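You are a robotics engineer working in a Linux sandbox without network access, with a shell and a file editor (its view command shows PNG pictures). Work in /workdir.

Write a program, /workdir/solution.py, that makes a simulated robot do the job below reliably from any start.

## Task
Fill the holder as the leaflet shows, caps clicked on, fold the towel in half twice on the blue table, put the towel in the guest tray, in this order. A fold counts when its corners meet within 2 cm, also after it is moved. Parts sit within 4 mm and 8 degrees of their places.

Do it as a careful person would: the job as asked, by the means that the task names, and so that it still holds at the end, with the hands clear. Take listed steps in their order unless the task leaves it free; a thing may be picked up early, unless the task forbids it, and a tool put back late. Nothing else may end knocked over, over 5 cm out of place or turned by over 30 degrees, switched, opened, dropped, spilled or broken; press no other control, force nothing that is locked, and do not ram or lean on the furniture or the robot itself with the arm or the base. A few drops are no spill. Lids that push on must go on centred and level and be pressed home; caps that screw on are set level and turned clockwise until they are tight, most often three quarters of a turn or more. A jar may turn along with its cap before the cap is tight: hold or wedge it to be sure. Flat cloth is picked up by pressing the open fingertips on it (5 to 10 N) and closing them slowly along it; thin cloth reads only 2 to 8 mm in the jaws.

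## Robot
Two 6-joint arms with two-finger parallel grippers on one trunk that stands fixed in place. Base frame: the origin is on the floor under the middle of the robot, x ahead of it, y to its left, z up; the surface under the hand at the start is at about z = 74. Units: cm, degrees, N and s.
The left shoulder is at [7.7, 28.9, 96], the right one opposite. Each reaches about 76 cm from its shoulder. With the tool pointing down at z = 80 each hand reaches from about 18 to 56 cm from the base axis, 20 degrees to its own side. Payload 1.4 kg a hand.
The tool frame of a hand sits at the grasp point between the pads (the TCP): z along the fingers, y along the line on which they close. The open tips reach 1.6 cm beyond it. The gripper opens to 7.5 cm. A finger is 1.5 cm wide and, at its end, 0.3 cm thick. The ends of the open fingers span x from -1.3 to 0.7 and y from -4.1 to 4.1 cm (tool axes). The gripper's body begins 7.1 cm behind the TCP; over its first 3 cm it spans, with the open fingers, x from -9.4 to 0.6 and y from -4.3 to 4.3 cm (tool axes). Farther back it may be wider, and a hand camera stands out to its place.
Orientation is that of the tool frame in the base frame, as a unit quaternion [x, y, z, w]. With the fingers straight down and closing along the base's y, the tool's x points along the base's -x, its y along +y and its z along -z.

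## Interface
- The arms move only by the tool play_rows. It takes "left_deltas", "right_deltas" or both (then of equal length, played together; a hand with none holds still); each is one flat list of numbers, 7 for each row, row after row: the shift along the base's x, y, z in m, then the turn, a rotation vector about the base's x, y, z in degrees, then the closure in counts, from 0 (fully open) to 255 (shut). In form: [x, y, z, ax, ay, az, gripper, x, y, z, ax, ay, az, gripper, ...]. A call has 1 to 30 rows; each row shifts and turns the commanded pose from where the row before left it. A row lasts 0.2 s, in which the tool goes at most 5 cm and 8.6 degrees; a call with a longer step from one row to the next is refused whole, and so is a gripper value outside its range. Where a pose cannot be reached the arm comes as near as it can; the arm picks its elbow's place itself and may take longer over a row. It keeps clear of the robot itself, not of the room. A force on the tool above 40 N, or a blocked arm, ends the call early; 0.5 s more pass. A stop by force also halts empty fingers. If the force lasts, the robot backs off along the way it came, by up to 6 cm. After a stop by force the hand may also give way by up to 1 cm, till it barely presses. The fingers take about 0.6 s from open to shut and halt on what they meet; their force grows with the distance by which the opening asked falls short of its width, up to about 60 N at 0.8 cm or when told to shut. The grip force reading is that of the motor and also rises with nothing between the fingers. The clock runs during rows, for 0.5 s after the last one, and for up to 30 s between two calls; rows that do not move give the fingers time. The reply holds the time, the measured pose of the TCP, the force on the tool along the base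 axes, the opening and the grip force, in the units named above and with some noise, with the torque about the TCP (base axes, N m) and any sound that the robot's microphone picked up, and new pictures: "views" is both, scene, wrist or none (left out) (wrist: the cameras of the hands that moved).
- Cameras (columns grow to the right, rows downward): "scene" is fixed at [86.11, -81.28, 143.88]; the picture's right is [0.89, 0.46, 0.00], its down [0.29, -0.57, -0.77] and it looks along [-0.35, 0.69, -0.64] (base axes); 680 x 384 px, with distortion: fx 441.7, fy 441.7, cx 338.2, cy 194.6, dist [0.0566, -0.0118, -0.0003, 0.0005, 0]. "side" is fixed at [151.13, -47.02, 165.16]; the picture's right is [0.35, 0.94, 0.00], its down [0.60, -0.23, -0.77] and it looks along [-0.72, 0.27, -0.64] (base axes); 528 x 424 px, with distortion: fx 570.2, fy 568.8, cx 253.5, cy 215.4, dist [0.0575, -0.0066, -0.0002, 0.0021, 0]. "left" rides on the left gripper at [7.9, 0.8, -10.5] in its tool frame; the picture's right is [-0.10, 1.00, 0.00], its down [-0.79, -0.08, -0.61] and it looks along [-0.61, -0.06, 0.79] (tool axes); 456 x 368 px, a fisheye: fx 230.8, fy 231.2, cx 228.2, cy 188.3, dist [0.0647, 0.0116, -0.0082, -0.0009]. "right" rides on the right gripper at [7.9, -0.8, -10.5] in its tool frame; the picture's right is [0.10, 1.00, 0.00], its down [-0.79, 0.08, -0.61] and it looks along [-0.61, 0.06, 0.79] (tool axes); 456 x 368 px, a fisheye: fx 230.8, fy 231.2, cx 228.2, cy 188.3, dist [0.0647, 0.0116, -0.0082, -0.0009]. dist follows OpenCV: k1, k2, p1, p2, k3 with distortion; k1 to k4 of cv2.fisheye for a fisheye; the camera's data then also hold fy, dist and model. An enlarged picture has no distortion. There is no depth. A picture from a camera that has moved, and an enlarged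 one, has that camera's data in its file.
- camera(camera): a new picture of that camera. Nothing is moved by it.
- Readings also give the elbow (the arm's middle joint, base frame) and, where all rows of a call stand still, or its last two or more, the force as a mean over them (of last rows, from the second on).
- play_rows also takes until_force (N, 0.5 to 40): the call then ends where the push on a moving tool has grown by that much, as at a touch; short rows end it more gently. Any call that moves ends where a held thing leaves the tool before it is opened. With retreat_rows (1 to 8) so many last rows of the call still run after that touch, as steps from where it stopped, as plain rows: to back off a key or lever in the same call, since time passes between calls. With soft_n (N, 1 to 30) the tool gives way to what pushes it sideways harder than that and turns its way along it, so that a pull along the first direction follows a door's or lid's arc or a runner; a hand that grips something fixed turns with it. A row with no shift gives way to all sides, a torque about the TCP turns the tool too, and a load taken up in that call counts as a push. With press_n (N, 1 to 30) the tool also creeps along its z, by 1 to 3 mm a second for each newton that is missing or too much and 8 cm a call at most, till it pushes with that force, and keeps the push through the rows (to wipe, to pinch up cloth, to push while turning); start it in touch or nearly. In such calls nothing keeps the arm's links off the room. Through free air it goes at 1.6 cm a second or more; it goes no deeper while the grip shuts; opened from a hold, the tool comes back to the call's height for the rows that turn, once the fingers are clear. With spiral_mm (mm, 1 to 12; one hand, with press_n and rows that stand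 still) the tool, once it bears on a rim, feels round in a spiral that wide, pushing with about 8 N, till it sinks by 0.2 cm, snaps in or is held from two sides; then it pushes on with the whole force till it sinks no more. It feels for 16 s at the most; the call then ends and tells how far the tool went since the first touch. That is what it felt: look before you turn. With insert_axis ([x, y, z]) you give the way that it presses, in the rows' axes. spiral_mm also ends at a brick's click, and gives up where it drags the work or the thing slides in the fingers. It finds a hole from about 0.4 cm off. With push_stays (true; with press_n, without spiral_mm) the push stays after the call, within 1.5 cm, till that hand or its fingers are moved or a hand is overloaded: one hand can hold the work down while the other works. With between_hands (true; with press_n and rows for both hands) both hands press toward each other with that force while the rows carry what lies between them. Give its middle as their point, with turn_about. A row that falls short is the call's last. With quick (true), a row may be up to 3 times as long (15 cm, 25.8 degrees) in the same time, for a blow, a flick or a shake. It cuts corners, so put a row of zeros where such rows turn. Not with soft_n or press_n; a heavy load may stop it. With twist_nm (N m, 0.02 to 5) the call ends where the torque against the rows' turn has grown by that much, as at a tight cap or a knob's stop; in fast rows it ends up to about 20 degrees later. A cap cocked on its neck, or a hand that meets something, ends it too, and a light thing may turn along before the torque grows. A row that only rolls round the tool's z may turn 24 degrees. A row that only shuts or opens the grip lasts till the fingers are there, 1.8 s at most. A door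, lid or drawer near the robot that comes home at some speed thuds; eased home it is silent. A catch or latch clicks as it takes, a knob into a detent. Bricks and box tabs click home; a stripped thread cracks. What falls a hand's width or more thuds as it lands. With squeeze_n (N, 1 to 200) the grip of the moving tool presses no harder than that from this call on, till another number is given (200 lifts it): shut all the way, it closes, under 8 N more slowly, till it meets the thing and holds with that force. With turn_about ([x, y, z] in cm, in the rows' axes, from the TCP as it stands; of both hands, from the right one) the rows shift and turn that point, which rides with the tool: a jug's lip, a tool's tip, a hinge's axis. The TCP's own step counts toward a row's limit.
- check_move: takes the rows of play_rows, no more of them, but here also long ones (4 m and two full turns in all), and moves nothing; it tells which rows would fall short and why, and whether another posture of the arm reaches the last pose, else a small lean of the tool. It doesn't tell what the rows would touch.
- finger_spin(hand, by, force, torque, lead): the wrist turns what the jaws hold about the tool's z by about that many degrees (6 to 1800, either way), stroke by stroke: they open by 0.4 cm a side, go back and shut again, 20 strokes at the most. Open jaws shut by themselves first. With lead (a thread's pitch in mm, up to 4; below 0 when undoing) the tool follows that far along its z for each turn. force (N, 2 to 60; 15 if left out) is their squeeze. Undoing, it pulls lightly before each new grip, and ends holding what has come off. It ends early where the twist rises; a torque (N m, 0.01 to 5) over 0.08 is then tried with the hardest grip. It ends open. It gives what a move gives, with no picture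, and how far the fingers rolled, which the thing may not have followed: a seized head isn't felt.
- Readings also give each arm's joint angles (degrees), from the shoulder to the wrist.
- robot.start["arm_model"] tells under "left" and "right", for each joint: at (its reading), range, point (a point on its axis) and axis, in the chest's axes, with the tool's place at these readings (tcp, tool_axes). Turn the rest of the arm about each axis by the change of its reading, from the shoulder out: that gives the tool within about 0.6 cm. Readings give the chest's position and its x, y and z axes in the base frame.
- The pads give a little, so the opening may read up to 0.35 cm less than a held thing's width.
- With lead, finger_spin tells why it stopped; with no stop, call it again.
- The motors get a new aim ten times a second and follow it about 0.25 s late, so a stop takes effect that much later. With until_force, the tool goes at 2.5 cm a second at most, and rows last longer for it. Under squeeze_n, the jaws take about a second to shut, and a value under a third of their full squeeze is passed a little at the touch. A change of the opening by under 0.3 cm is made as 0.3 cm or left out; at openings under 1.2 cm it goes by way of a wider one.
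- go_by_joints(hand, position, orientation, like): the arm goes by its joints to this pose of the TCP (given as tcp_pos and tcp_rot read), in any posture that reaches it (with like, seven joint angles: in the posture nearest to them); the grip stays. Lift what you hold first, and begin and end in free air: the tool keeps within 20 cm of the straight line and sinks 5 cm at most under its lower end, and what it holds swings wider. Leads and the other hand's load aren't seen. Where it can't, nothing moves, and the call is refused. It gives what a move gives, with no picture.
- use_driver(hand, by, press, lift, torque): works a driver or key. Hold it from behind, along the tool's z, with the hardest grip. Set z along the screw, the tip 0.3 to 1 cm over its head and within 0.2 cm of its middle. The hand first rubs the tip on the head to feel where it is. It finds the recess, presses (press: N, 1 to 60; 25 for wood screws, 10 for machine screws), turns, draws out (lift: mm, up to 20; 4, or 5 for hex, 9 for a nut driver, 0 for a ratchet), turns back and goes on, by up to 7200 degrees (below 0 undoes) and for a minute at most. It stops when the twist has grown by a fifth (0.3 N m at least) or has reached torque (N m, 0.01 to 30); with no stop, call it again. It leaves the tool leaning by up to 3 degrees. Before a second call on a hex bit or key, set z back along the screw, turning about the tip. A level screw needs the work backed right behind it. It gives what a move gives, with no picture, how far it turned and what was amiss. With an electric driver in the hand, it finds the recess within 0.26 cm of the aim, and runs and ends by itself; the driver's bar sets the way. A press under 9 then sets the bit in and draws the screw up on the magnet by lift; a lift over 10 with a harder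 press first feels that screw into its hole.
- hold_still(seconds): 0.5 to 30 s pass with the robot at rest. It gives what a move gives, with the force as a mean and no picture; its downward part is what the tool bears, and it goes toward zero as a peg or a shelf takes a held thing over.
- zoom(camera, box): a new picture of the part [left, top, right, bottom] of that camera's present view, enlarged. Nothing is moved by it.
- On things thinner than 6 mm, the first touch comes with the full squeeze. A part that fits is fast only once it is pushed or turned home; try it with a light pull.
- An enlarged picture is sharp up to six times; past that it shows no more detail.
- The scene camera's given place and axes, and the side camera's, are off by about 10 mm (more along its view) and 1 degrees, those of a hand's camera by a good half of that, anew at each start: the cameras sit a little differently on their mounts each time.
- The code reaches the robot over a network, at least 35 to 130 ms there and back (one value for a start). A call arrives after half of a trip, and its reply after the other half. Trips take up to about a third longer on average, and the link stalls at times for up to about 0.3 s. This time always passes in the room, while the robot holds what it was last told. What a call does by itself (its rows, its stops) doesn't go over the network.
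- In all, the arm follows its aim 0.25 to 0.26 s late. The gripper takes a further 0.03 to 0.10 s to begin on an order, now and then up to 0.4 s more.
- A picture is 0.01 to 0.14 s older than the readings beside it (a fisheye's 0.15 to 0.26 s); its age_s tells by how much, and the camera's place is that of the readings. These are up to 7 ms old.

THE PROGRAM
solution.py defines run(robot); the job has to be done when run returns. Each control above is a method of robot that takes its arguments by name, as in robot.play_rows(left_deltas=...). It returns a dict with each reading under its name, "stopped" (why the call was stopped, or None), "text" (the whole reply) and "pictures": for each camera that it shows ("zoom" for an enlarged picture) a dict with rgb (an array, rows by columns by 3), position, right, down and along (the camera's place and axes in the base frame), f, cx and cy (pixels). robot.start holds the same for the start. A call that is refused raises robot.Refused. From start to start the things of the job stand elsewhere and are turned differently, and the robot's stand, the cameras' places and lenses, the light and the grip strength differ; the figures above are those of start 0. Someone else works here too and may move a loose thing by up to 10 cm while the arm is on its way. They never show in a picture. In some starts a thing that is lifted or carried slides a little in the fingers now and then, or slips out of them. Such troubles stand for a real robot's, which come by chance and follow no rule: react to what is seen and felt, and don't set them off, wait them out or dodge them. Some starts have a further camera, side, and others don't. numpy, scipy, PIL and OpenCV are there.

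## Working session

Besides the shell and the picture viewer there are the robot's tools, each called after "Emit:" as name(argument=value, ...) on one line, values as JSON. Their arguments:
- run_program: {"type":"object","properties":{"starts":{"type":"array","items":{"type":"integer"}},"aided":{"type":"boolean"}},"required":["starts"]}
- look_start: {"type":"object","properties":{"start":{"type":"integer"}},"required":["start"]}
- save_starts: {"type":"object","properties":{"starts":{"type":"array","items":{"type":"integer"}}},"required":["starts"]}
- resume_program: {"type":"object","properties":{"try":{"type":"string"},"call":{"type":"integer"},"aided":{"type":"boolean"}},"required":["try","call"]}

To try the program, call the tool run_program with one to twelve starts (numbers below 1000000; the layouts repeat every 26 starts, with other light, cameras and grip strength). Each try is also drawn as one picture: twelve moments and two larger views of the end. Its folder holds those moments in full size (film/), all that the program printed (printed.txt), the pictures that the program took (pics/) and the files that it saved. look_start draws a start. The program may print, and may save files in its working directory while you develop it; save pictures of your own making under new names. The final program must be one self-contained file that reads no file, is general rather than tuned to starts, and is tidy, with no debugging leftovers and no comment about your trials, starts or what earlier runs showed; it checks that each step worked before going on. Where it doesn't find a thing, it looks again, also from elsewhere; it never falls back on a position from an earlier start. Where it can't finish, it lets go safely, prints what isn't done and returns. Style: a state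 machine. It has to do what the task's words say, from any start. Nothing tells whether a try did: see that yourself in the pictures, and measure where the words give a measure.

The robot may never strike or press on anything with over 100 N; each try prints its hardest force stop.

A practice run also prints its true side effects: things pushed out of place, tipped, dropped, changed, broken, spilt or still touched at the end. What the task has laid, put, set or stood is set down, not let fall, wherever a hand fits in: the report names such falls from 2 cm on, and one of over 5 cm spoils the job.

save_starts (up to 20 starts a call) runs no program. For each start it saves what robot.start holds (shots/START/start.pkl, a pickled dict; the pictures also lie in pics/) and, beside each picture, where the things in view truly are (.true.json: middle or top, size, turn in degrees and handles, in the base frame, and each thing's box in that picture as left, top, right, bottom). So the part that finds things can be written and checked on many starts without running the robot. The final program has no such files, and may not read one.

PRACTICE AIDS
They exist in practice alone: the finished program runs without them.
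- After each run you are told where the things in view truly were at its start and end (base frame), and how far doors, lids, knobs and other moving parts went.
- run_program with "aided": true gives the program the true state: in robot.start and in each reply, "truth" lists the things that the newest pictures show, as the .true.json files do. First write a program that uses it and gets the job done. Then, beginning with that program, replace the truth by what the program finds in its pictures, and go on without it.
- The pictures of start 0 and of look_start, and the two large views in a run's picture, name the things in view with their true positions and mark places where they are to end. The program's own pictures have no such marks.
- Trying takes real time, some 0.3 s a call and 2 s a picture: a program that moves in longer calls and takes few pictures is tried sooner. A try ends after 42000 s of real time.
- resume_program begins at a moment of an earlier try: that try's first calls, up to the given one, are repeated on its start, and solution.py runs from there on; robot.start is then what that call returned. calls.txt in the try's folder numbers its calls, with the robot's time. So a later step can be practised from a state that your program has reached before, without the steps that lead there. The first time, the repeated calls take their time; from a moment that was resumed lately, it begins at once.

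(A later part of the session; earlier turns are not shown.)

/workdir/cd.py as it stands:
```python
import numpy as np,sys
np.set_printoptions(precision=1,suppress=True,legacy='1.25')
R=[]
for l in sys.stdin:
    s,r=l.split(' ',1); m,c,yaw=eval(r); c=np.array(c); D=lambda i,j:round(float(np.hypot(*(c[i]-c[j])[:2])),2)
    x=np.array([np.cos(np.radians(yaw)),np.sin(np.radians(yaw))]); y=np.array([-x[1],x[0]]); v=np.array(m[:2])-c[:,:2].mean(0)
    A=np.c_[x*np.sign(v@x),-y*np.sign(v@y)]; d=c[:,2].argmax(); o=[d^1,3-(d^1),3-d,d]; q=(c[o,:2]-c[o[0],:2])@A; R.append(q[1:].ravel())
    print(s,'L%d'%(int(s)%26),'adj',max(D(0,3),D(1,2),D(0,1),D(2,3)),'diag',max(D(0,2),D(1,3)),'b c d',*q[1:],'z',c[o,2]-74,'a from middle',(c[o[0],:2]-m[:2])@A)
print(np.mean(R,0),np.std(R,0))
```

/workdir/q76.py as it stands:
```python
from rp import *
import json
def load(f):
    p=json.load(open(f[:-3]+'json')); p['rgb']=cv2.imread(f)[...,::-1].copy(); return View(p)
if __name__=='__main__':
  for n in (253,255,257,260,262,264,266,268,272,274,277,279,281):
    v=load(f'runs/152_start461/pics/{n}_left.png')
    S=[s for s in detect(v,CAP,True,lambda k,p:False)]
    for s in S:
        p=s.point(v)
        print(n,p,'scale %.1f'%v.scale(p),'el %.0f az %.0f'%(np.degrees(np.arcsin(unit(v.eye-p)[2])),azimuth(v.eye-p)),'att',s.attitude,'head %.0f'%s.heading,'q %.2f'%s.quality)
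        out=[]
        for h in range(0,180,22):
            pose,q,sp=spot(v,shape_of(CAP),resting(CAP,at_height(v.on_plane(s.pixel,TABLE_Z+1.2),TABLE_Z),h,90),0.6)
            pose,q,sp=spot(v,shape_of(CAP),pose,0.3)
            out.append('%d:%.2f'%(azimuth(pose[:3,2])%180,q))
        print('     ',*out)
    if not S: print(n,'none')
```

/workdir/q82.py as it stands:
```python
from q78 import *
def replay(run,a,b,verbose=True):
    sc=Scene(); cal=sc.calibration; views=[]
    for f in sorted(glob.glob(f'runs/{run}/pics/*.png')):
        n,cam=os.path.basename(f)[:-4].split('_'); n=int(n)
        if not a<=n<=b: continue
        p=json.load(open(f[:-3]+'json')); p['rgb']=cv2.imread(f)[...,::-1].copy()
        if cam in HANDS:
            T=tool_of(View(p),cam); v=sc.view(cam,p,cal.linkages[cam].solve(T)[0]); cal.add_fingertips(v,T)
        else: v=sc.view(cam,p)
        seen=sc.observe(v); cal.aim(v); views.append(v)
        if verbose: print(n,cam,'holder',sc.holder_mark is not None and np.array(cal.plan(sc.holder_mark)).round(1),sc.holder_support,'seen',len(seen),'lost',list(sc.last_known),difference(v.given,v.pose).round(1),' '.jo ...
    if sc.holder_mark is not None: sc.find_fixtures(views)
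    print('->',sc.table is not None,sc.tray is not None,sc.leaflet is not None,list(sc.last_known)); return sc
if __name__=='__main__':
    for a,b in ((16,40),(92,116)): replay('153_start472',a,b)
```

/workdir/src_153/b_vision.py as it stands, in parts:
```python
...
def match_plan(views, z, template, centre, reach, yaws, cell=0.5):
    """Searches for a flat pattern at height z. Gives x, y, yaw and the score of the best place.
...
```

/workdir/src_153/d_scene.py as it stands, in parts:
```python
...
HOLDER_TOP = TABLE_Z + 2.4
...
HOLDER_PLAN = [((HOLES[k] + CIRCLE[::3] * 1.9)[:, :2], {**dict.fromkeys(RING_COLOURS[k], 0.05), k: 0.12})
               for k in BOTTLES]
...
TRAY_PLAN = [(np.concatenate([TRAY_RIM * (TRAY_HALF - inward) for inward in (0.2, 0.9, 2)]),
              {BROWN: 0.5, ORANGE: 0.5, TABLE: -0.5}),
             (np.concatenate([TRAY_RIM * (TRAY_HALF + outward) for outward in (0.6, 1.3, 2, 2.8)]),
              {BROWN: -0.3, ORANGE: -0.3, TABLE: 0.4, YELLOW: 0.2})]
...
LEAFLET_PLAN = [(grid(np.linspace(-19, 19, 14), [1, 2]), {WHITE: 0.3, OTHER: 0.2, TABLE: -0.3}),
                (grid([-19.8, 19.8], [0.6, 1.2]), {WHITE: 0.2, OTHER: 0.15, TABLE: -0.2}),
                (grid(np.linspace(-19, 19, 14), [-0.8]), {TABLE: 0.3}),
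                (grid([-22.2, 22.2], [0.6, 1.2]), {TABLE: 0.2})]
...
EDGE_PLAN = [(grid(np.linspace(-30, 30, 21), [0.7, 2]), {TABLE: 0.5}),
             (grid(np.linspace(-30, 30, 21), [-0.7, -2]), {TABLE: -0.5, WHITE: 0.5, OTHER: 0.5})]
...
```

```bash
cd /workdir && sed -n 1,35p src/d_scene.py; sed -n '/^def match_plan/,/^$/p' src/b_vision.py; sed -n '/    maps = \[\]/,+22p' src/b_vision.py; grep -n "\.table\b" src/*.py; cat > q83.py <<'E'
from q82 import *
import io,contextlib
def one(a):
    run,lo,hi=a
    with contextlib.redirect_stdout(io.StringIO()):
        log=[]; mp=core.match_plan
        def spy(views,z,t,*r,**k):
            o=mp(views,z,t,*r,**k)
            for n,T in (('edge',EDGE_PLAN),('leaf',LEAFLET_PLAN),('tray',TRAY_PLAN)):
                if t is T: log.append((n,round(o[1],2),o[0].round(1).tolist() if n=='edge' else ''))
            return o
        core.match_plan=spy; replay(run,lo,hi,False); core.match_plan=mp
    return run,int(run[-3:])%26,log
if __name__=='__main__':
    A=[('153_start472',16,40),('153_start472',92,116)]+[(r[5:],1,30) for n in ('148','151','152','153') for r in sorted(glob.glob(f'runs/{n}_start*')) if '472' not in r]
    for r,l,log in sorted(Pool(2).map(one,A),key=lambda o:o[2][0][1]): print(r,l,*[x for e in log for x in e[1:]])
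E
time python q83.py
```

```text
# ---------------------------------------------------------------------------------------------
# The scene: what stands where
# ---------------------------------------------------------------------------------------------

BEAM_FRONT = 16.3

HOLDER_HALF = np.array([14.3, 3.0])
HOLDER_TOP = TABLE_Z + 2.4
SEAT_Z = TABLE_Z + 0.8
HOLES = np.outer(np.arange(-2, 3) * 5.6, [1, 0, 0])
PLATE = grid([-13.8, -8.4, -2.8, 2.8, 8.4, 13.8], [-2.4, -1.2, 0, 1.2, 2.4])
HOLDER_PLAN = [((HOLES[k] + CIRCLE[::3] * 1.9)[:, :2], {**dict.fromkeys(RING_COLOURS[k], 0.05), k: 0.12})
               for k in BOTTLES]
HOLDER_PLAN += [(PLATE, {WHITE: 0.25, OTHER: 0.25, TABLE: -0.15}),
                (np.r_[grid(np.arange(-12, 13, 3), [-5.5, 5.5]), grid([-16.5, 16.5], [-2, 0, 2])],
                 {TABLE: 0.15, YELLOW: 0.1, WHITE: -0.1})]

TRAY_HALF = np.array([10.0, 13.5])
TRAY_Z = TABLE_Z + 1.6
TRAY_FLOOR = 0.5
TRAY_RIM = np.r_[grid([-1, 1], np.linspace(-0.8, 0.8, 7)), grid(np.linspace(-0.8, 0.8, 7), [-1, 1])]
TRAY_PLAN = [(np.concatenate([TRAY_RIM * (TRAY_HALF - inward) for inward in (0.2, 0.9, 2)]),
              {BROWN: 0.5, ORANGE: 0.5, TABLE: -0.5}),
             (np.concatenate([TRAY_RIM * (TRAY_HALF + outward) for outward in (0.6, 1.3, 2, 2.8)]),
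              {BROWN: -0.3, ORANGE: -0.3, TABLE: 0.4, YELLOW: 0.2})]
# The leaflet leans back from its foot, which lies along its own x.
LEAFLET_PLAN = [(grid(np.linspace(-19, 19, 14), [1, 2]), {WHITE: 0.3, OTHER: 0.2, TABLE: -0.3}),
                (grid([-19.8, 19.8], [0.6, 1.2]), {WHITE: 0.2, OTHER: 0.15, TABLE: -0.2}),
                (grid(np.linspace(-19, 19, 14), [-0.8]), {TABLE: 0.3}),
                (grid([-22.2, 22.2], [0.6, 1.2]), {TABLE: 0.2})]
# The table lies on the +y side of its near edge.
EDGE_PLAN = [(grid(np.linspace(-30, 30, 21), [0.7, 2]), {TABLE: 0.5}),
             (grid(np.linspace(-30, 30, 21), [-0.7, -2]), {TABLE: -0.5, WHITE: 0.5, OTHER: 0.5})]


def match_plan(views, z, template, centre, reach, yaws, cell=0.5):
    """Searches for a flat pattern at height z. Gives x, y, yaw and the score of the best place.

    maps = []
    for _, values in template:
        table = np.array([values.get(colour, 0) for colour in range(UNSEEN + 1)], np.float32)
        maps.append((table[labels].sum(0) / seen).astype(np.float32).reshape(len(axis), -1))
    best = np.array([0, 0, 0, -np.inf])
    for yaw in yaws:
        score = np.zeros((count, count), np.float32)
        for (points, _), worth in zip(template, maps):
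            steps = np.round(points @ turn(2, yaw)[:2, :2].T / cell).astype(int) + margin
            score += sum(worth[i:i + count, j:j + count] for i, j in steps) / len(points)
        score = cv2.GaussianBlur(score, (3, 3), 0.6)
        i, j = np.unravel_index(score.argmax(), score.shape)
        if score[i, j] > best[3]:
            best = np.array([centre[0] + axis[i + margin], centre[1] + axis[j + margin], yaw, score[i, j]])
    return best[:3], best[3]


def fingertip(lights, guess, reach=34, fine=4):
    """The pixel of the very end of a finger: it is what stays dark in all pictures of its camera."""
    left, top = int(guess[0]) - reach, int(guess[1]) - reach
    patches = np.array([light[top:top + 3 * reach, left:left + 2 * reach] for light in lights])
    brightest, light = (cv2.resize(patch, None, fx=fine, fy=fine, interpolation=cv2.INTER_CUBIC)
                        for patch in (patches.max(0), patches.mean(0)))
src/d_scene.py:124:        self.table = self.leaflet = self.tray = None
src/d_scene.py:234:        return carry(inverse(self.table), points)[..., 1]
src/d_scene.py:243:            self.table = flat_pose(*plan)
src/g_towel.py:167:    aside = arms[0].scene.table[:3, 0] * (9 if layers < 4 else 3)
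src/h_strokes.py:165:    along = along + carry(inverse(scene.table), place(scene.holder))[0]
src/h_strokes.py:166:    frames = scene.table @ shift(np.c_[along, inset, 0 * yaw]) @ turn(2, 90 + yaw)
src/i_folding.py:312:        inward = np.clip(17 - arm.scene.inset(nip_of(arm)), 0, 2 * height) * arm.scene.table[:3, 1]
src/j_job.py:44:        if scene.table is None or scene.tray is None or len(scene.last_known) > 2:
153_start472 4 0.57 [30.7, 7.7, -50.3] 0.76  0.56  0.59 
153_start472 4 0.7 [33.7, 7.0, -44.2] 0.73  0.57  0.6 
153_start476 8 0.73 [34.8, 15.2, -133.1] 0.92  0.55  0.57 
148_start434 18 0.76 [14.7, 7.4, -86.0] 0.93  0.52  0.55 
151_start450 8 0.77 [25.8, 6.9, -133.4] 0.92  0.53  0.54 
152_start460 18 0.79 [13.9, 10.1, -88.1] 0.9  0.6  0.64 
151_start453 11 0.8 [35.9, -12.4, -43.6] 0.91  0.55  0.59 
148_start438 22 0.81 [13.3, -2.8, -91.5] 0.81  0.56  0.6 
151_start446 4 0.81 [32.8, 7.2, -46.4] 0.78  0.56  0.58 
152_start459 17 0.81 [31.7, -13.5, -45.2] 0.87  0.54  0.57 
148_start433 17 0.83 [33.0, -15.1, -45.0] 0.89  0.55  0.58 
153_start468 0 0.83 [30.7, -12.6, -44.7] 0.9  0.53  0.55 
148_start442 0 0.86 [36.5, -18.6, -44.9] 0.94  0.55  0.58 
152_start466 24 0.86 [12.7, 0.8, -90.6] 0.85  0.58  0.59 
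152_start464 22 0.87 [13.3, 6.9, -90.3] 0.84  0.55  0.59 
148_start437 21 0.88 [18.1, 2.8, -89.9] 0.85  0.55  0.59 
153_start473 5 0.88 [23.0, -1.6, -89.7] 0.9  0.59  0.61 
153_start477 9 0.88 [28.7, 12.8, -90.2] 0.82  0.58  0.62 
148_start435 19 0.89 [18.1, -17.1, -90.3] 0.89  0.55  0.58 
153_start471 3 0.89 [26.7, -16.5, -91.5] 0.71  0.58  0.6 
148_start440 24 0.9 [12.3, 8.0, -90.2] 0.91  0.58  0.6 
148_start443 1 0.9 [23.0, -10.2, -91.4] 0.85  0.65  0.7 
151_start445 3 0.9 [26.8, -11.6, -89.9] 0.68  0.55  0.56 
151_start447 5 0.9 [22.4, -21.7, -89.9] 0.88  0.62  0.66 
151_start452 10 0.9 [22.5, 7.2, -90.2] 0.78  0.55  0.58 
152_start458 16 0.9 [31.9, -13.7, -44.8] 0.89  0.49  0.53 
152_start465 23 0.9 [22.4, 11.0, -88.6] 0.9  0.49  0.51 
148_start436 20 0.91 [24.2, -10.3, -90.1] 0.88  0.56  0.58 
148_start439 23 0.91 [22.1, 0.3, -91.5] 0.91  0.56  0.58 
148_start441 25 0.91 [18.3, 2.7, -89.9] 0.89  0.58  0.61 
151_start444 2 0.91 [23.1, 10.2, -91.6] 0.82  0.58  0.62 
151_start448 6 0.91 [23.1, -1.7, -88.5] 0.9  0.54  0.56 
151_start451 9 0.91 [27.9, -5.7, -89.8] 0.78  0.58  0.62 
151_start455 13 0.91 [23.6, -12.3, -90.2] 0.93  0.63  0.67 
148_start432 16 0.92 [42.7, -23.3, -45.3] 0.87  0.5  0.54 
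152_start467 25 0.92 [18.4, -15.5, -90.0] 0.88  0.53  0.54 
151_start449 7 0.93 [37.0, 1.5, -44.8] 0.81  0.55  0.59 
152_start456 14 0.93 [32.2, -6.7, -44.9] 0.92  0.48  0.52 
152_start463 21 0.93 [17.9, 0.9, -90.2] 0.86  0.54  0.57 
153_start470 2 0.93 [22.9, 9.7, -90.0] 0.87  0.61  0.65 
151_start454 12 0.94 [23.7, -15.8, -90.5] 0.75  0.51  0.55 
153_start469 1 0.94 [23.6, -11.0, -90.2] 0.86  0.63  0.68 
153_start474 6 0.94 [23.4, -15.4, -90.4] 0.87  0.59  0.61 
152_start457 15 0.95 [39.2, -21.9, -44.8] 0.89  0.55  0.59 
152_start461 19 0.95 [18.1, -1.8, -89.8] 0.92  0.56  0.59 
152_start462 20 0.95 [21.9, -12.2, -90.3] 0.86  0.56  0.57 
153_start475 7 0.95 [38.5, 0.5, -44.9] 0.85  0.56  0.61 
real	1m36.923s
user	3m10.316s
sys	0m0.752s
```

```bash
cd /workdir && cat > q84.py <<'E'
from q76 import *
for f in sys.argv[1:]:
    v=load(f)
    plan,_=match_plan([v],HOLDER_TOP,HOLDER_PLAN,(52,5),36,np.arange(-180,180,4),0.5)
    print(f[5:],match_plan([v],HOLDER_TOP,HOLDER_PLAN,plan,1.5,plan[2]+np.arange(-3,3.5,1),0.2),v.eye)
E
P=runs/153_start472/pics; python q84.py $P/00[12]_*.png $P/01[678]_*.png $P/04[123]_*.png $P/05[456]_*.png $P/09[234]_*.png runs/151_start446/pics/00[1-4]*.png; for d in runs/*_start{4,30,56,82,108,134,160,186,212,238,264,290,316,420}; do [ -f $d/pics/000_scene.png ] && echo $d; done | awk -F start '!s[$2]++' | while read d; do python q84.py $(ls $d/pics/000_s*.png); done; ls shots | tr '\n' ' '
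```

```text
153_start472/pics/001_side.png (array([ 48.3,  39.3, -45. ]), 0.5938093662261963) [-31.68  56.71 137.55]
153_start472/pics/002_scene.png (array([ 49.9,  41.2, -47. ]), 0.5832971930503845) [ 78.98 -62.99 170.23]
153_start472/pics/016_side.png (array([ 48.3,  39.5, -44. ]), 0.6041368246078491) [-31.68  56.71 137.55]
153_start472/pics/017_scene.png (array([ 49.7,  41.1, -43. ]), 0.5540223717689514) [ 78.98 -62.99 170.23]
153_start472/pics/018_left.png (array([ 47. ,  38.3, -46. ]), 0.5917918086051941) [ 13.47  41.89 108.54]
153_start472/pics/041_side.png (array([ 48. ,  39.4, -42. ]), 0.4955746829509735) [-31.68  56.71 137.55]
153_start472/pics/042_scene.png (array([ 49.7,  41.1, -43. ]), 0.5713744759559631) [ 78.98 -62.99 170.23]
153_start472/pics/043_left.png (array([ 46.2,  40.5, -47. ]), 0.4117096960544586) [21.4  60.56 90.33]
153_start472/pics/054_side.png (array([ 48.3,  39.5, -44. ]), 0.5920746326446533) [-31.68  56.71 137.55]
153_start472/pics/055_scene.png (array([ 49.7,  41.1, -43. ]), 0.5582422018051147) [ 78.98 -62.99 170.23]
153_start472/pics/056_left.png (array([ 47. ,  38.2, -46. ]), 0.6061999201774597) [ 13.52  42.14 108.58]
153_start472/pics/092_side.png (array([ 48.3,  39.5, -44. ]), 0.6073811054229736) [-31.68  56.71 137.55]
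153_start472/pics/093_scene.png (array([ 49.3,  40.5, -40. ]), 0.5661243200302124) [ 78.98 -62.99 170.23]
153_start472/pics/094_left.png (array([ 47. ,  38.2, -47. ]), 0.5934044718742371) [ 13.12  41.6  108.58]
151_start446/pics/001_side.png (array([ 50.3,  38.6, -43. ]), 0.4765639305114746) [-70.53  18.84 213.04]
151_start446/pics/002_scene.png (array([ 49.2,  38.4, -45. ]), 0.6933265328407288) [ 69.19 -27.31 157.55]
151_start446/pics/003_left.png (array([ 61.8,  -5.5, -39. ]), 0.26769790053367615) [ 10.73  63.93 106.89]
151_start446/pics/004_right.png (array([27.4, 26.2,  1. ]), 0.31136250495910645) [ 19.05   2.74 106.4 ]
0 1 10 11 12 13 14 15 16 165 17 18 19 2 20 21 22 23 24 25 3 4 5 6 7 8 9 
```

```bash
cd /workdir && cmp solution.py solution_153.py && echo same && python lint.py; wc -l solution.py; ls FILM 2>/dev/null; diff -r src src_153 && echo src_same; grep -n "open(\|pickle\|truth\|imwrite\|\.save(" solution.py | head
```

```text
same
unused []
long [] 48
3346 solution.py
src_same
```

```bash
cd /workdir && ls src && wc -l src/*.py && grep -n "def search_holder" -A45 src/d_scene.py && grep -n "def survey" -A70 src/*.py
```

```text
a_geometry.py
b_vision.py
c_calibration.py
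d_scene.py
e_arm.py
f_holder.py
g_towel.py
h_strokes.py
i_folding.py
j_job.py
   199 src/a_geometry.py
   442 src/b_vision.py
   177 src/c_calibration.py
   519 src/d_scene.py
   333 src/e_arm.py
   416 src/f_holder.py
   205 src/g_towel.py
   378 src/h_strokes.py
   324 src/i_folding.py
   354 src/j_job.py
  3347 total
501:    def search_holder(self, view):
502-        if self.holder_mark is None or self.holder_support < 4:
503-            plan, _ = match_plan([view], HOLDER_TOP, HOLDER_PLAN, (52, 5), 36, np.arange(-180, 180, 4), 0.5)
504-        else:
505-            x, y, yaw = self.calibration.plan(self.holder_mark)
506-            plan, _ = match_plan([view], HOLDER_TOP, HOLDER_PLAN, (x, y), 14, yaw + np.arange(-48, 49, 4), 0.5)
507-        plan, score = match_plan([view], HOLDER_TOP, HOLDER_PLAN, plan, 1.5, plan[2] + np.arange(-3, 3.5, 1), 0.2)
508-        if score < 0.6:
509-            return
510-        if self.holder_mark is None:
511-            self.holder_mark = self.calibration.add_landmark(*plan)
512-        else:
513-            self.renew_holder(plan, 1.0)
514-        for hole in HOLES[::4]:
515-            self.calibration.add_bearing(view, self.holder_mark, hole + UP * HOLDER_TOP,
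516-                                         carry(flat_pose(*plan, HOLDER_TOP), hole), 0.5 * np.eye(2))
517-        self.calibration.solve()
518-
519-
src/g_towel.py:165:def survey_towel(arms, around, layers):
src/g_towel.py-166-    """Looks down on the towel from two places, and again wherever its outline is hidden."""
src/g_towel.py-167-    aside = arms[0].scene.table[:3, 0] * (9 if layers < 4 else 3)
src/g_towel.py-168-    in_tray = arms[0].scene.within_tray(around) > 3
src/g_towel.py-169-    views, targets = fixed_views(arms[0].link, arms[0].scene) if in_tray else [], [around - aside, around + aside]
src/g_towel.py-170-    for _ in range(3):
src/g_towel.py-171-        for target in targets:
src/g_towel.py-172-            views += look_with_either(arms, target, 0.0, WIDE_VIEW, UP)
src/g_towel.py-173-        footprint = Footprint(views or fixed_views(arms[0].link, arms[0].scene), around, around[2] + LAYER * layers / 2)
src/g_towel.py-174-        if footprint.area < 100:
src/g_towel.py-175-            around, views = spot_towel(arms), []
src/g_towel.py-176-            targets = [around - aside, around + aside]
src/g_towel.py-177-        elif len(footprint.hidden) * CELL ** 2 > 3:
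src/g_towel.py-178-            targets = footprint.hidden[np.argsort(footprint.hidden @ aside)[[0, -1]]]
src/g_towel.py-179-        else:
src/g_towel.py-180-            break
src/g_towel.py-181-    if footprint.area < 100:
src/g_towel.py-182-        raise Trouble('the towel is not to be seen')
src/g_towel.py-183-    return footprint
src/g_towel.py-184-
src/g_towel.py-185-
src/g_towel.py-186-def fixed_views(link, scene):
src/g_towel.py-187-    return [scene.view(camera, link.picture(camera)) for camera in link.fixed_cameras]
src/g_towel.py-188-
src/g_towel.py-189-
src/g_towel.py-190-def look_at_tray(arms):
src/g_towel.py-191-    scene = arms[0].scene
src/g_towel.py-192-    views = look_with_either(arms, place(scene.tray), 0.0, WIDE_VIEW, UP) + fixed_views(arms[0].link, scene)
src/g_towel.py-193-    if not scene.find_tray(views, place(scene.tray), 14):
src/g_towel.py-194-        raise Trouble('the tray is not to be seen')
src/g_towel.py-195-
src/g_towel.py-196-
src/g_towel.py-197-def spot_towel(arms):
src/g_towel.py-198-    """Where the fixed cameras show the towel."""
src/g_towel.py-199-    link, scene = arms[0].link, arms[0].scene
src/g_towel.py-200-    footprint = Footprint(fixed_views(link, scene), carry(scene.holder, [0, -15, 0]), TABLE_Z + 1)
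src/g_towel.py-201-    if footprint.area < 20:
src/g_towel.py-202-        raise Trouble('the towel is not to be seen')
src/g_towel.py-203-    return footprint.middle
src/g_towel.py-204-
src/g_towel.py-205-
--
src/j_job.py:24:    def survey(self):
src/j_job.py-25-        """Maps the table with all cameras and calibrates the arms on it."""
src/j_job.py-26-        scene, arms = self.scene, self.arms = unknown_scene(self.link)
src/j_job.py-27-        views = []
src/j_job.py-28-        for camera in self.link.fixed_cameras:
src/j_job.py-29-            views.append(scene.view(camera, self.link.picture(camera)))
src/j_job.py-30-            scene.observe(views[-1])
src/j_job.py-31-        views += [arm.look() for arm in arms]
src/j_job.py-32-        for ahead in grid([45], [0, 25, -25], [TABLE_Z]):
src/j_job.py-33-            views += look_with_either(arms, ahead, 0.3) if scene.holder_mark is None else []
src/j_job.py-34-        if scene.holder_mark is None:
src/j_job.py-35-            raise Trouble('the holder is not to be seen')
src/j_job.py-36-        scene.find_fixtures(views)
src/j_job.py-37-        for arm in arms[::-1]:
src/j_job.py-38-            arm.other.park()
src/j_job.py-39-            holder = place(scene.holder)
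src/j_job.py-40-            things = np.mean([scene.foot(thing) for thing in scene.things if thing.support > 0.45] or [holder], 0)
src/j_job.py-41-            targets = [things, holder] if arm.hand == 'left' else [holder, carry(scene.holder, [20, -12, 0])]
src/j_job.py-42-            views += filter(None, (look_at(arm, target) for target in (targets + [(things + holder) / 2]) * 2))
src/j_job.py-43-        scene.find_fixtures(views)
src/j_job.py-44-        if scene.table is None or scene.tray is None or len(scene.last_known) > 2:
src/j_job.py-45-            raise Trouble('the pictures give no clear map of the table')
src/j_job.py-46-        self.surveyed = True
src/j_job.py-47-        return 'choose'
src/j_job.py-48-
src/j_job.py-49-    @property
src/j_job.py-50-    def wanted(self):
src/j_job.py-51-        """The kinds of bottle that are not yet in the holder, the far end first."""
src/j_job.py-52-        return [kind for kind in BOTTLES[::-1] if not self.scene.seated(kind)]
src/j_job.py-53-
src/j_job.py-54-    @property
src/j_job.py-55-    def uncapped(self):
src/j_job.py-56-        return [bottle for bottle in map(self.scene.seated, BOTTLES[3::-1]) if bottle and not bottle.capped]
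src/j_job.py-57-
src/j_job.py-58-    def target(self, kind):
src/j_job.py-59-        """Where a thing of this kind goes next, and the bottle that a cap would go on."""
src/j_job.py-60-        if kind != CAP:
src/j_job.py-61-            return self.scene.hole(kind), None
src/j_job.py-62-        return self.scene.foot(self.uncapped[0]) + CAP_SEAT * UP, self.uncapped[0]
src/j_job.py-63-
src/j_job.py-64-    def choose(self):
src/j_job.py-65-        """Bottles first, then caps. A thing that cannot soon be found or gripped waits till the rest is done."""
src/j_job.py-66-        scene, stages = self.scene, (self.wanted, [CAP] * bool(self.uncapped))
src/j_job.py-67-        if not any(stages):
src/j_job.py-68-            return 'inspect'
src/j_job.py-69-        if self.picks >= MOST_PICKS:
src/j_job.py-70-            return 'give_up'
src/j_job.py-71-        self.missing = next((kind for kinds in stages for kind in kinds if not scene.loose(kind)), None)
src/j_job.py-72-        for kinds in stages:
src/j_job.py-73-            if self.missing in kinds and self.searches < SHORT_SEARCH:
src/j_job.py-74-                return 'search'
src/j_job.py-75-            ways = (plan_carry(self.arms, thing, *self.target(kind)) for kind in kinds for thing in scene.loose(kind))
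src/j_job.py-76-            self.way = min(filter(None, ways), key=lambda way: way.cost - way.thing.urgency, default=None)
src/j_job.py-77-            if self.way:
src/j_job.py-78-                return 'pick'
src/j_job.py-79-        return 'work_free' if self.missing is None else 'search'
src/j_job.py-80-
src/j_job.py-81-    def search(self):
src/j_job.py-82-        """Takes another look at a doubtful sighting, lengthwise if the thing lies, or else at unseen table."""
src/j_job.py-83-        scene, thing = self.scene, self.scene.doubtful(self.missing)
src/j_job.py-84-        self.searches += 1
src/j_job.py-85-        scene.into_shade |= self.missing == CAP and thing is None
src/j_job.py-86-        if self.searches > SHORT_SEARCH + 8 * bool(thing) and not self.shifts:
src/j_job.py-87-            return 'shift_towel'
src/j_job.py-88-        target = carry(scene.pose(thing), middle_of(thing.kind)) if thing else scene.place_to_search(self.missing)
src/j_job.py-89-        if target is None or self.searches > LONG_SEARCH:
src/j_job.py-90-            return 'give_up' if self.searches > SHORT_SEARCH else 'choose'
src/j_job.py-91-        if thing:
src/j_job.py-92-            thing.checks += 1
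src/j_job.py-93-        end_unclear = thing and not thing.oriented
src/j_job.py-94-        if not (end_unclear and look_with_either(self.arms, target, 1.0, CLOSE_VIEW, level(scene.heading(thing)))):
```

```bash
cd /workdir && grep -n -i -E "todo|debug|trial|earlier run|start [0-9]+|batch|layout|aided" solution.py | head; echo "--- prints"; grep -n "print(" solution.py; echo "--- imports"; grep -n -E "^(import|from) " solution.py; python -m py_compile solution.py && echo compiles; echo "--- gaps"; ls ends15*.txt; python cd.py < ends153.txt
```

```text
--- prints
2259:        footprint = Footprint(views or fixed_views(arms[0].link, arms[0].scene), around, around[2] + LAYER * layers / 2)
2286:    footprint = Footprint(fixed_views(link, scene), carry(scene.holder, [0, -15, 0]), TABLE_Z + 1)
3309:        print('Done: the holder is filled and the folded towel lies in the tray.')
3316:                print(f'Not done: the {NAMES[kind]} is not in the holder.')
3318:                print(f'Not done: the {NAMES[kind]} has no cap on.')
3319:        print('Not done: the towel does not lie neatly folded in the tray.')
3329:                print(f'The {arm.hand} arm stays where it is: {trouble}.')
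3340:                print(f'Setback in {state}: {trouble}.')
--- imports
6:import re
7:from itertools import combinations, permutations, product
9:import cv2
10:import numpy as np
11:from scipy import ndimage
12:from scipy.spatial import cKDTree
13:from scipy.spatial.transform import Rotation
compiles
--- gaps
ends151.txt
ends152.txt
ends153.txt
468 L0 adj 0.81 diag 1.0 b c d [-0.6  0.5] [-0.9  0.5] [-0.7 -0. ] z [0.8 1.3 2.1 2.6] a from middle [-5.8  9. ]
469 L1 adj 1.58 diag 1.5 b c d [-0.5  0.8] [-0.5  0.9] [-1.1 -0.5] z [0.8 0.9 2.7 3.4] a from middle [-4.7  9.5]
470 L2 adj 1.25 diag 1.63 b c d [0.7 0.7] [-0.4  0.1] [-0.4 -0.5] z [0.8 1.1 2.1 2.7] a from middle [-5.2 10. ]
471 L3 adj 1.81 diag 1.92 b c d [0.4 0.3] [-0.1  0.4] [-0.8 -1.3] z [0.9 1.4 1.9 3. ] a from middle [-6.5  9.3]
472 L4 adj 1.99 diag 1.41 b c d [0.4 0.9] [0.5 1.1] [1.9 0.7] z [0.8 0.9 1.5 3. ] a from middle [-5.4  9.4]
473 L5 adj 1.71 diag 1.61 b c d [-0.4  0.1] [-0.5  0.2] [-0.9 -1.4] z [0.8 1.3 2.4 3.3] a from middle [-4.6 10.3]
474 L6 adj 1.0 diag 1.0 b c d [-0.4  0.9] [0.4 0.9] [0.2 0.3] z [0.8 1.2 1.8 2.5] a from middle [-4.9  9.6]
475 L7 adj 0.72 diag 1.2 b c d [0.  0.7] [0.7 1. ] [0.5 0.5] z [0.8 1.1 1.7 3.6] a from middle [-6.1  8.8]
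476 L8 adj 1.66 diag 1.12 b c d [-0.6  0.2] [-0.5  0.8] [-1.2 -0.7] z [0.8 1.3 1.8 2.5] a from middle [-5.1  9.8]
477 L9 adj 1.3 diag 1.26 b c d [0.1 0.9] [-0.1  1.3] [-0.3 -0. ] z [0.8 1.1 1.6 2.7] a from middle [-5.7  9.2]
[-0.1  0.6 -0.1  0.7 -0.3 -0.3] [0.5 0.3 0.5 0.4 0.9 0.7]
```

```bash
cd /workdir && sed -n 1,30p solution.py && echo ... && tail -60 solution.py
```

```text
"""Fill the bottle holder, click the caps on, fold the towel twice and lay it in the guest tray.

The cameras calibrate the arms on the things that stand on the table; a state machine then works
through the job and looks after every step. Units: cm, degrees, N. Poses are 4 x 4 matrices.
"""
import re
from itertools import combinations, permutations, product

import cv2
import numpy as np
from scipy import ndimage
from scipy.spatial import cKDTree
from scipy.spatial.transform import Rotation

HANDS = ('left', 'right')
UP = np.array([0.0, 0.0, 1.0])
TABLE_Z = 74.0


class Trouble(Exception):
    """A step did not go as planned; the state machine decides what comes next."""


# ---------------------------------------------------------------------------------------------
# Geometry
# ---------------------------------------------------------------------------------------------

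def norm(v):
    return np.linalg.norm(v, axis=-1)

...
        else:
            self.folds, self.open_side, self.laid_at = 1, azimuth(edge[:3, 0]), carry(edge, [SHORT / 4, 0, 0])
        return 'view_towel'

    def fold_across(self):
        self.tries += 1
        fold_across(self.arms, *self.ends)
        self.tries = 0
        self.folds, self.laid_at = 2, carry(self.ends[1].pose, [SHORT / 4, -self.ends[1].side * LONG / 4, 0])
        return 'view_towel'

    def stow(self):
        corner = self.ends[1]
        self.tries += 1
        look_at_tray(self.arms)
        arm, stance = take_stack(self.arms, corner)
        self.open_side = lay_stack(arm, corner.side, stance)
        self.tries, self.laid_at = 0, place(self.scene.tray) + 0.8 * UP
        return 'view_towel'

    def finish(self):
        self.withdraw()
        print('Done: the holder is filled and the folded towel lies in the tray.')

    def give_up(self):
        self.withdraw()
        for kind in BOTTLES:
            bottle = self.scene.seated(kind)
            if bottle is None:
                print(f'Not done: the {NAMES[kind]} is not in the holder.')
            if kind != PURPLE and not (bottle and bottle.capped):
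                print(f'Not done: the {NAMES[kind]} has no cap on.')
        print('Not done: the towel does not lie neatly folded in the tray.')

    def withdraw(self):
        """Sets down what the hands still hold and takes them away from the work."""
        for arm in self.arms:
            try:
                if arm.load or pinching(arm):
                    put_down([arm])
                arm.park()
            except Trouble as trouble:
                print(f'The {arm.hand} arm stays where it is: {trouble}.')

    STATES = ('survey', 'choose', 'search', 'pick', 'put', 'recover', 'replan', 'work_free', 'shift_towel', 'inspect',
              'view_towel', 'shake_out', 'spread_out', 'fold_lengthwise', 'fold_across', 'stow', 'finish', 'give_up')

    def work(self, state):
        """Runs the states, each of which names the next one."""
        while state in self.STATES:
            try:
                state = getattr(self, state)()
            except Trouble as trouble:
                print(f'Setback in {state}: {trouble}.')
                self.troubles += 1
                state = 'recover' if self.troubles < MOST_TROUBLES else 'give_up'


def run(robot):
    Job(robot).work('survey')
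```

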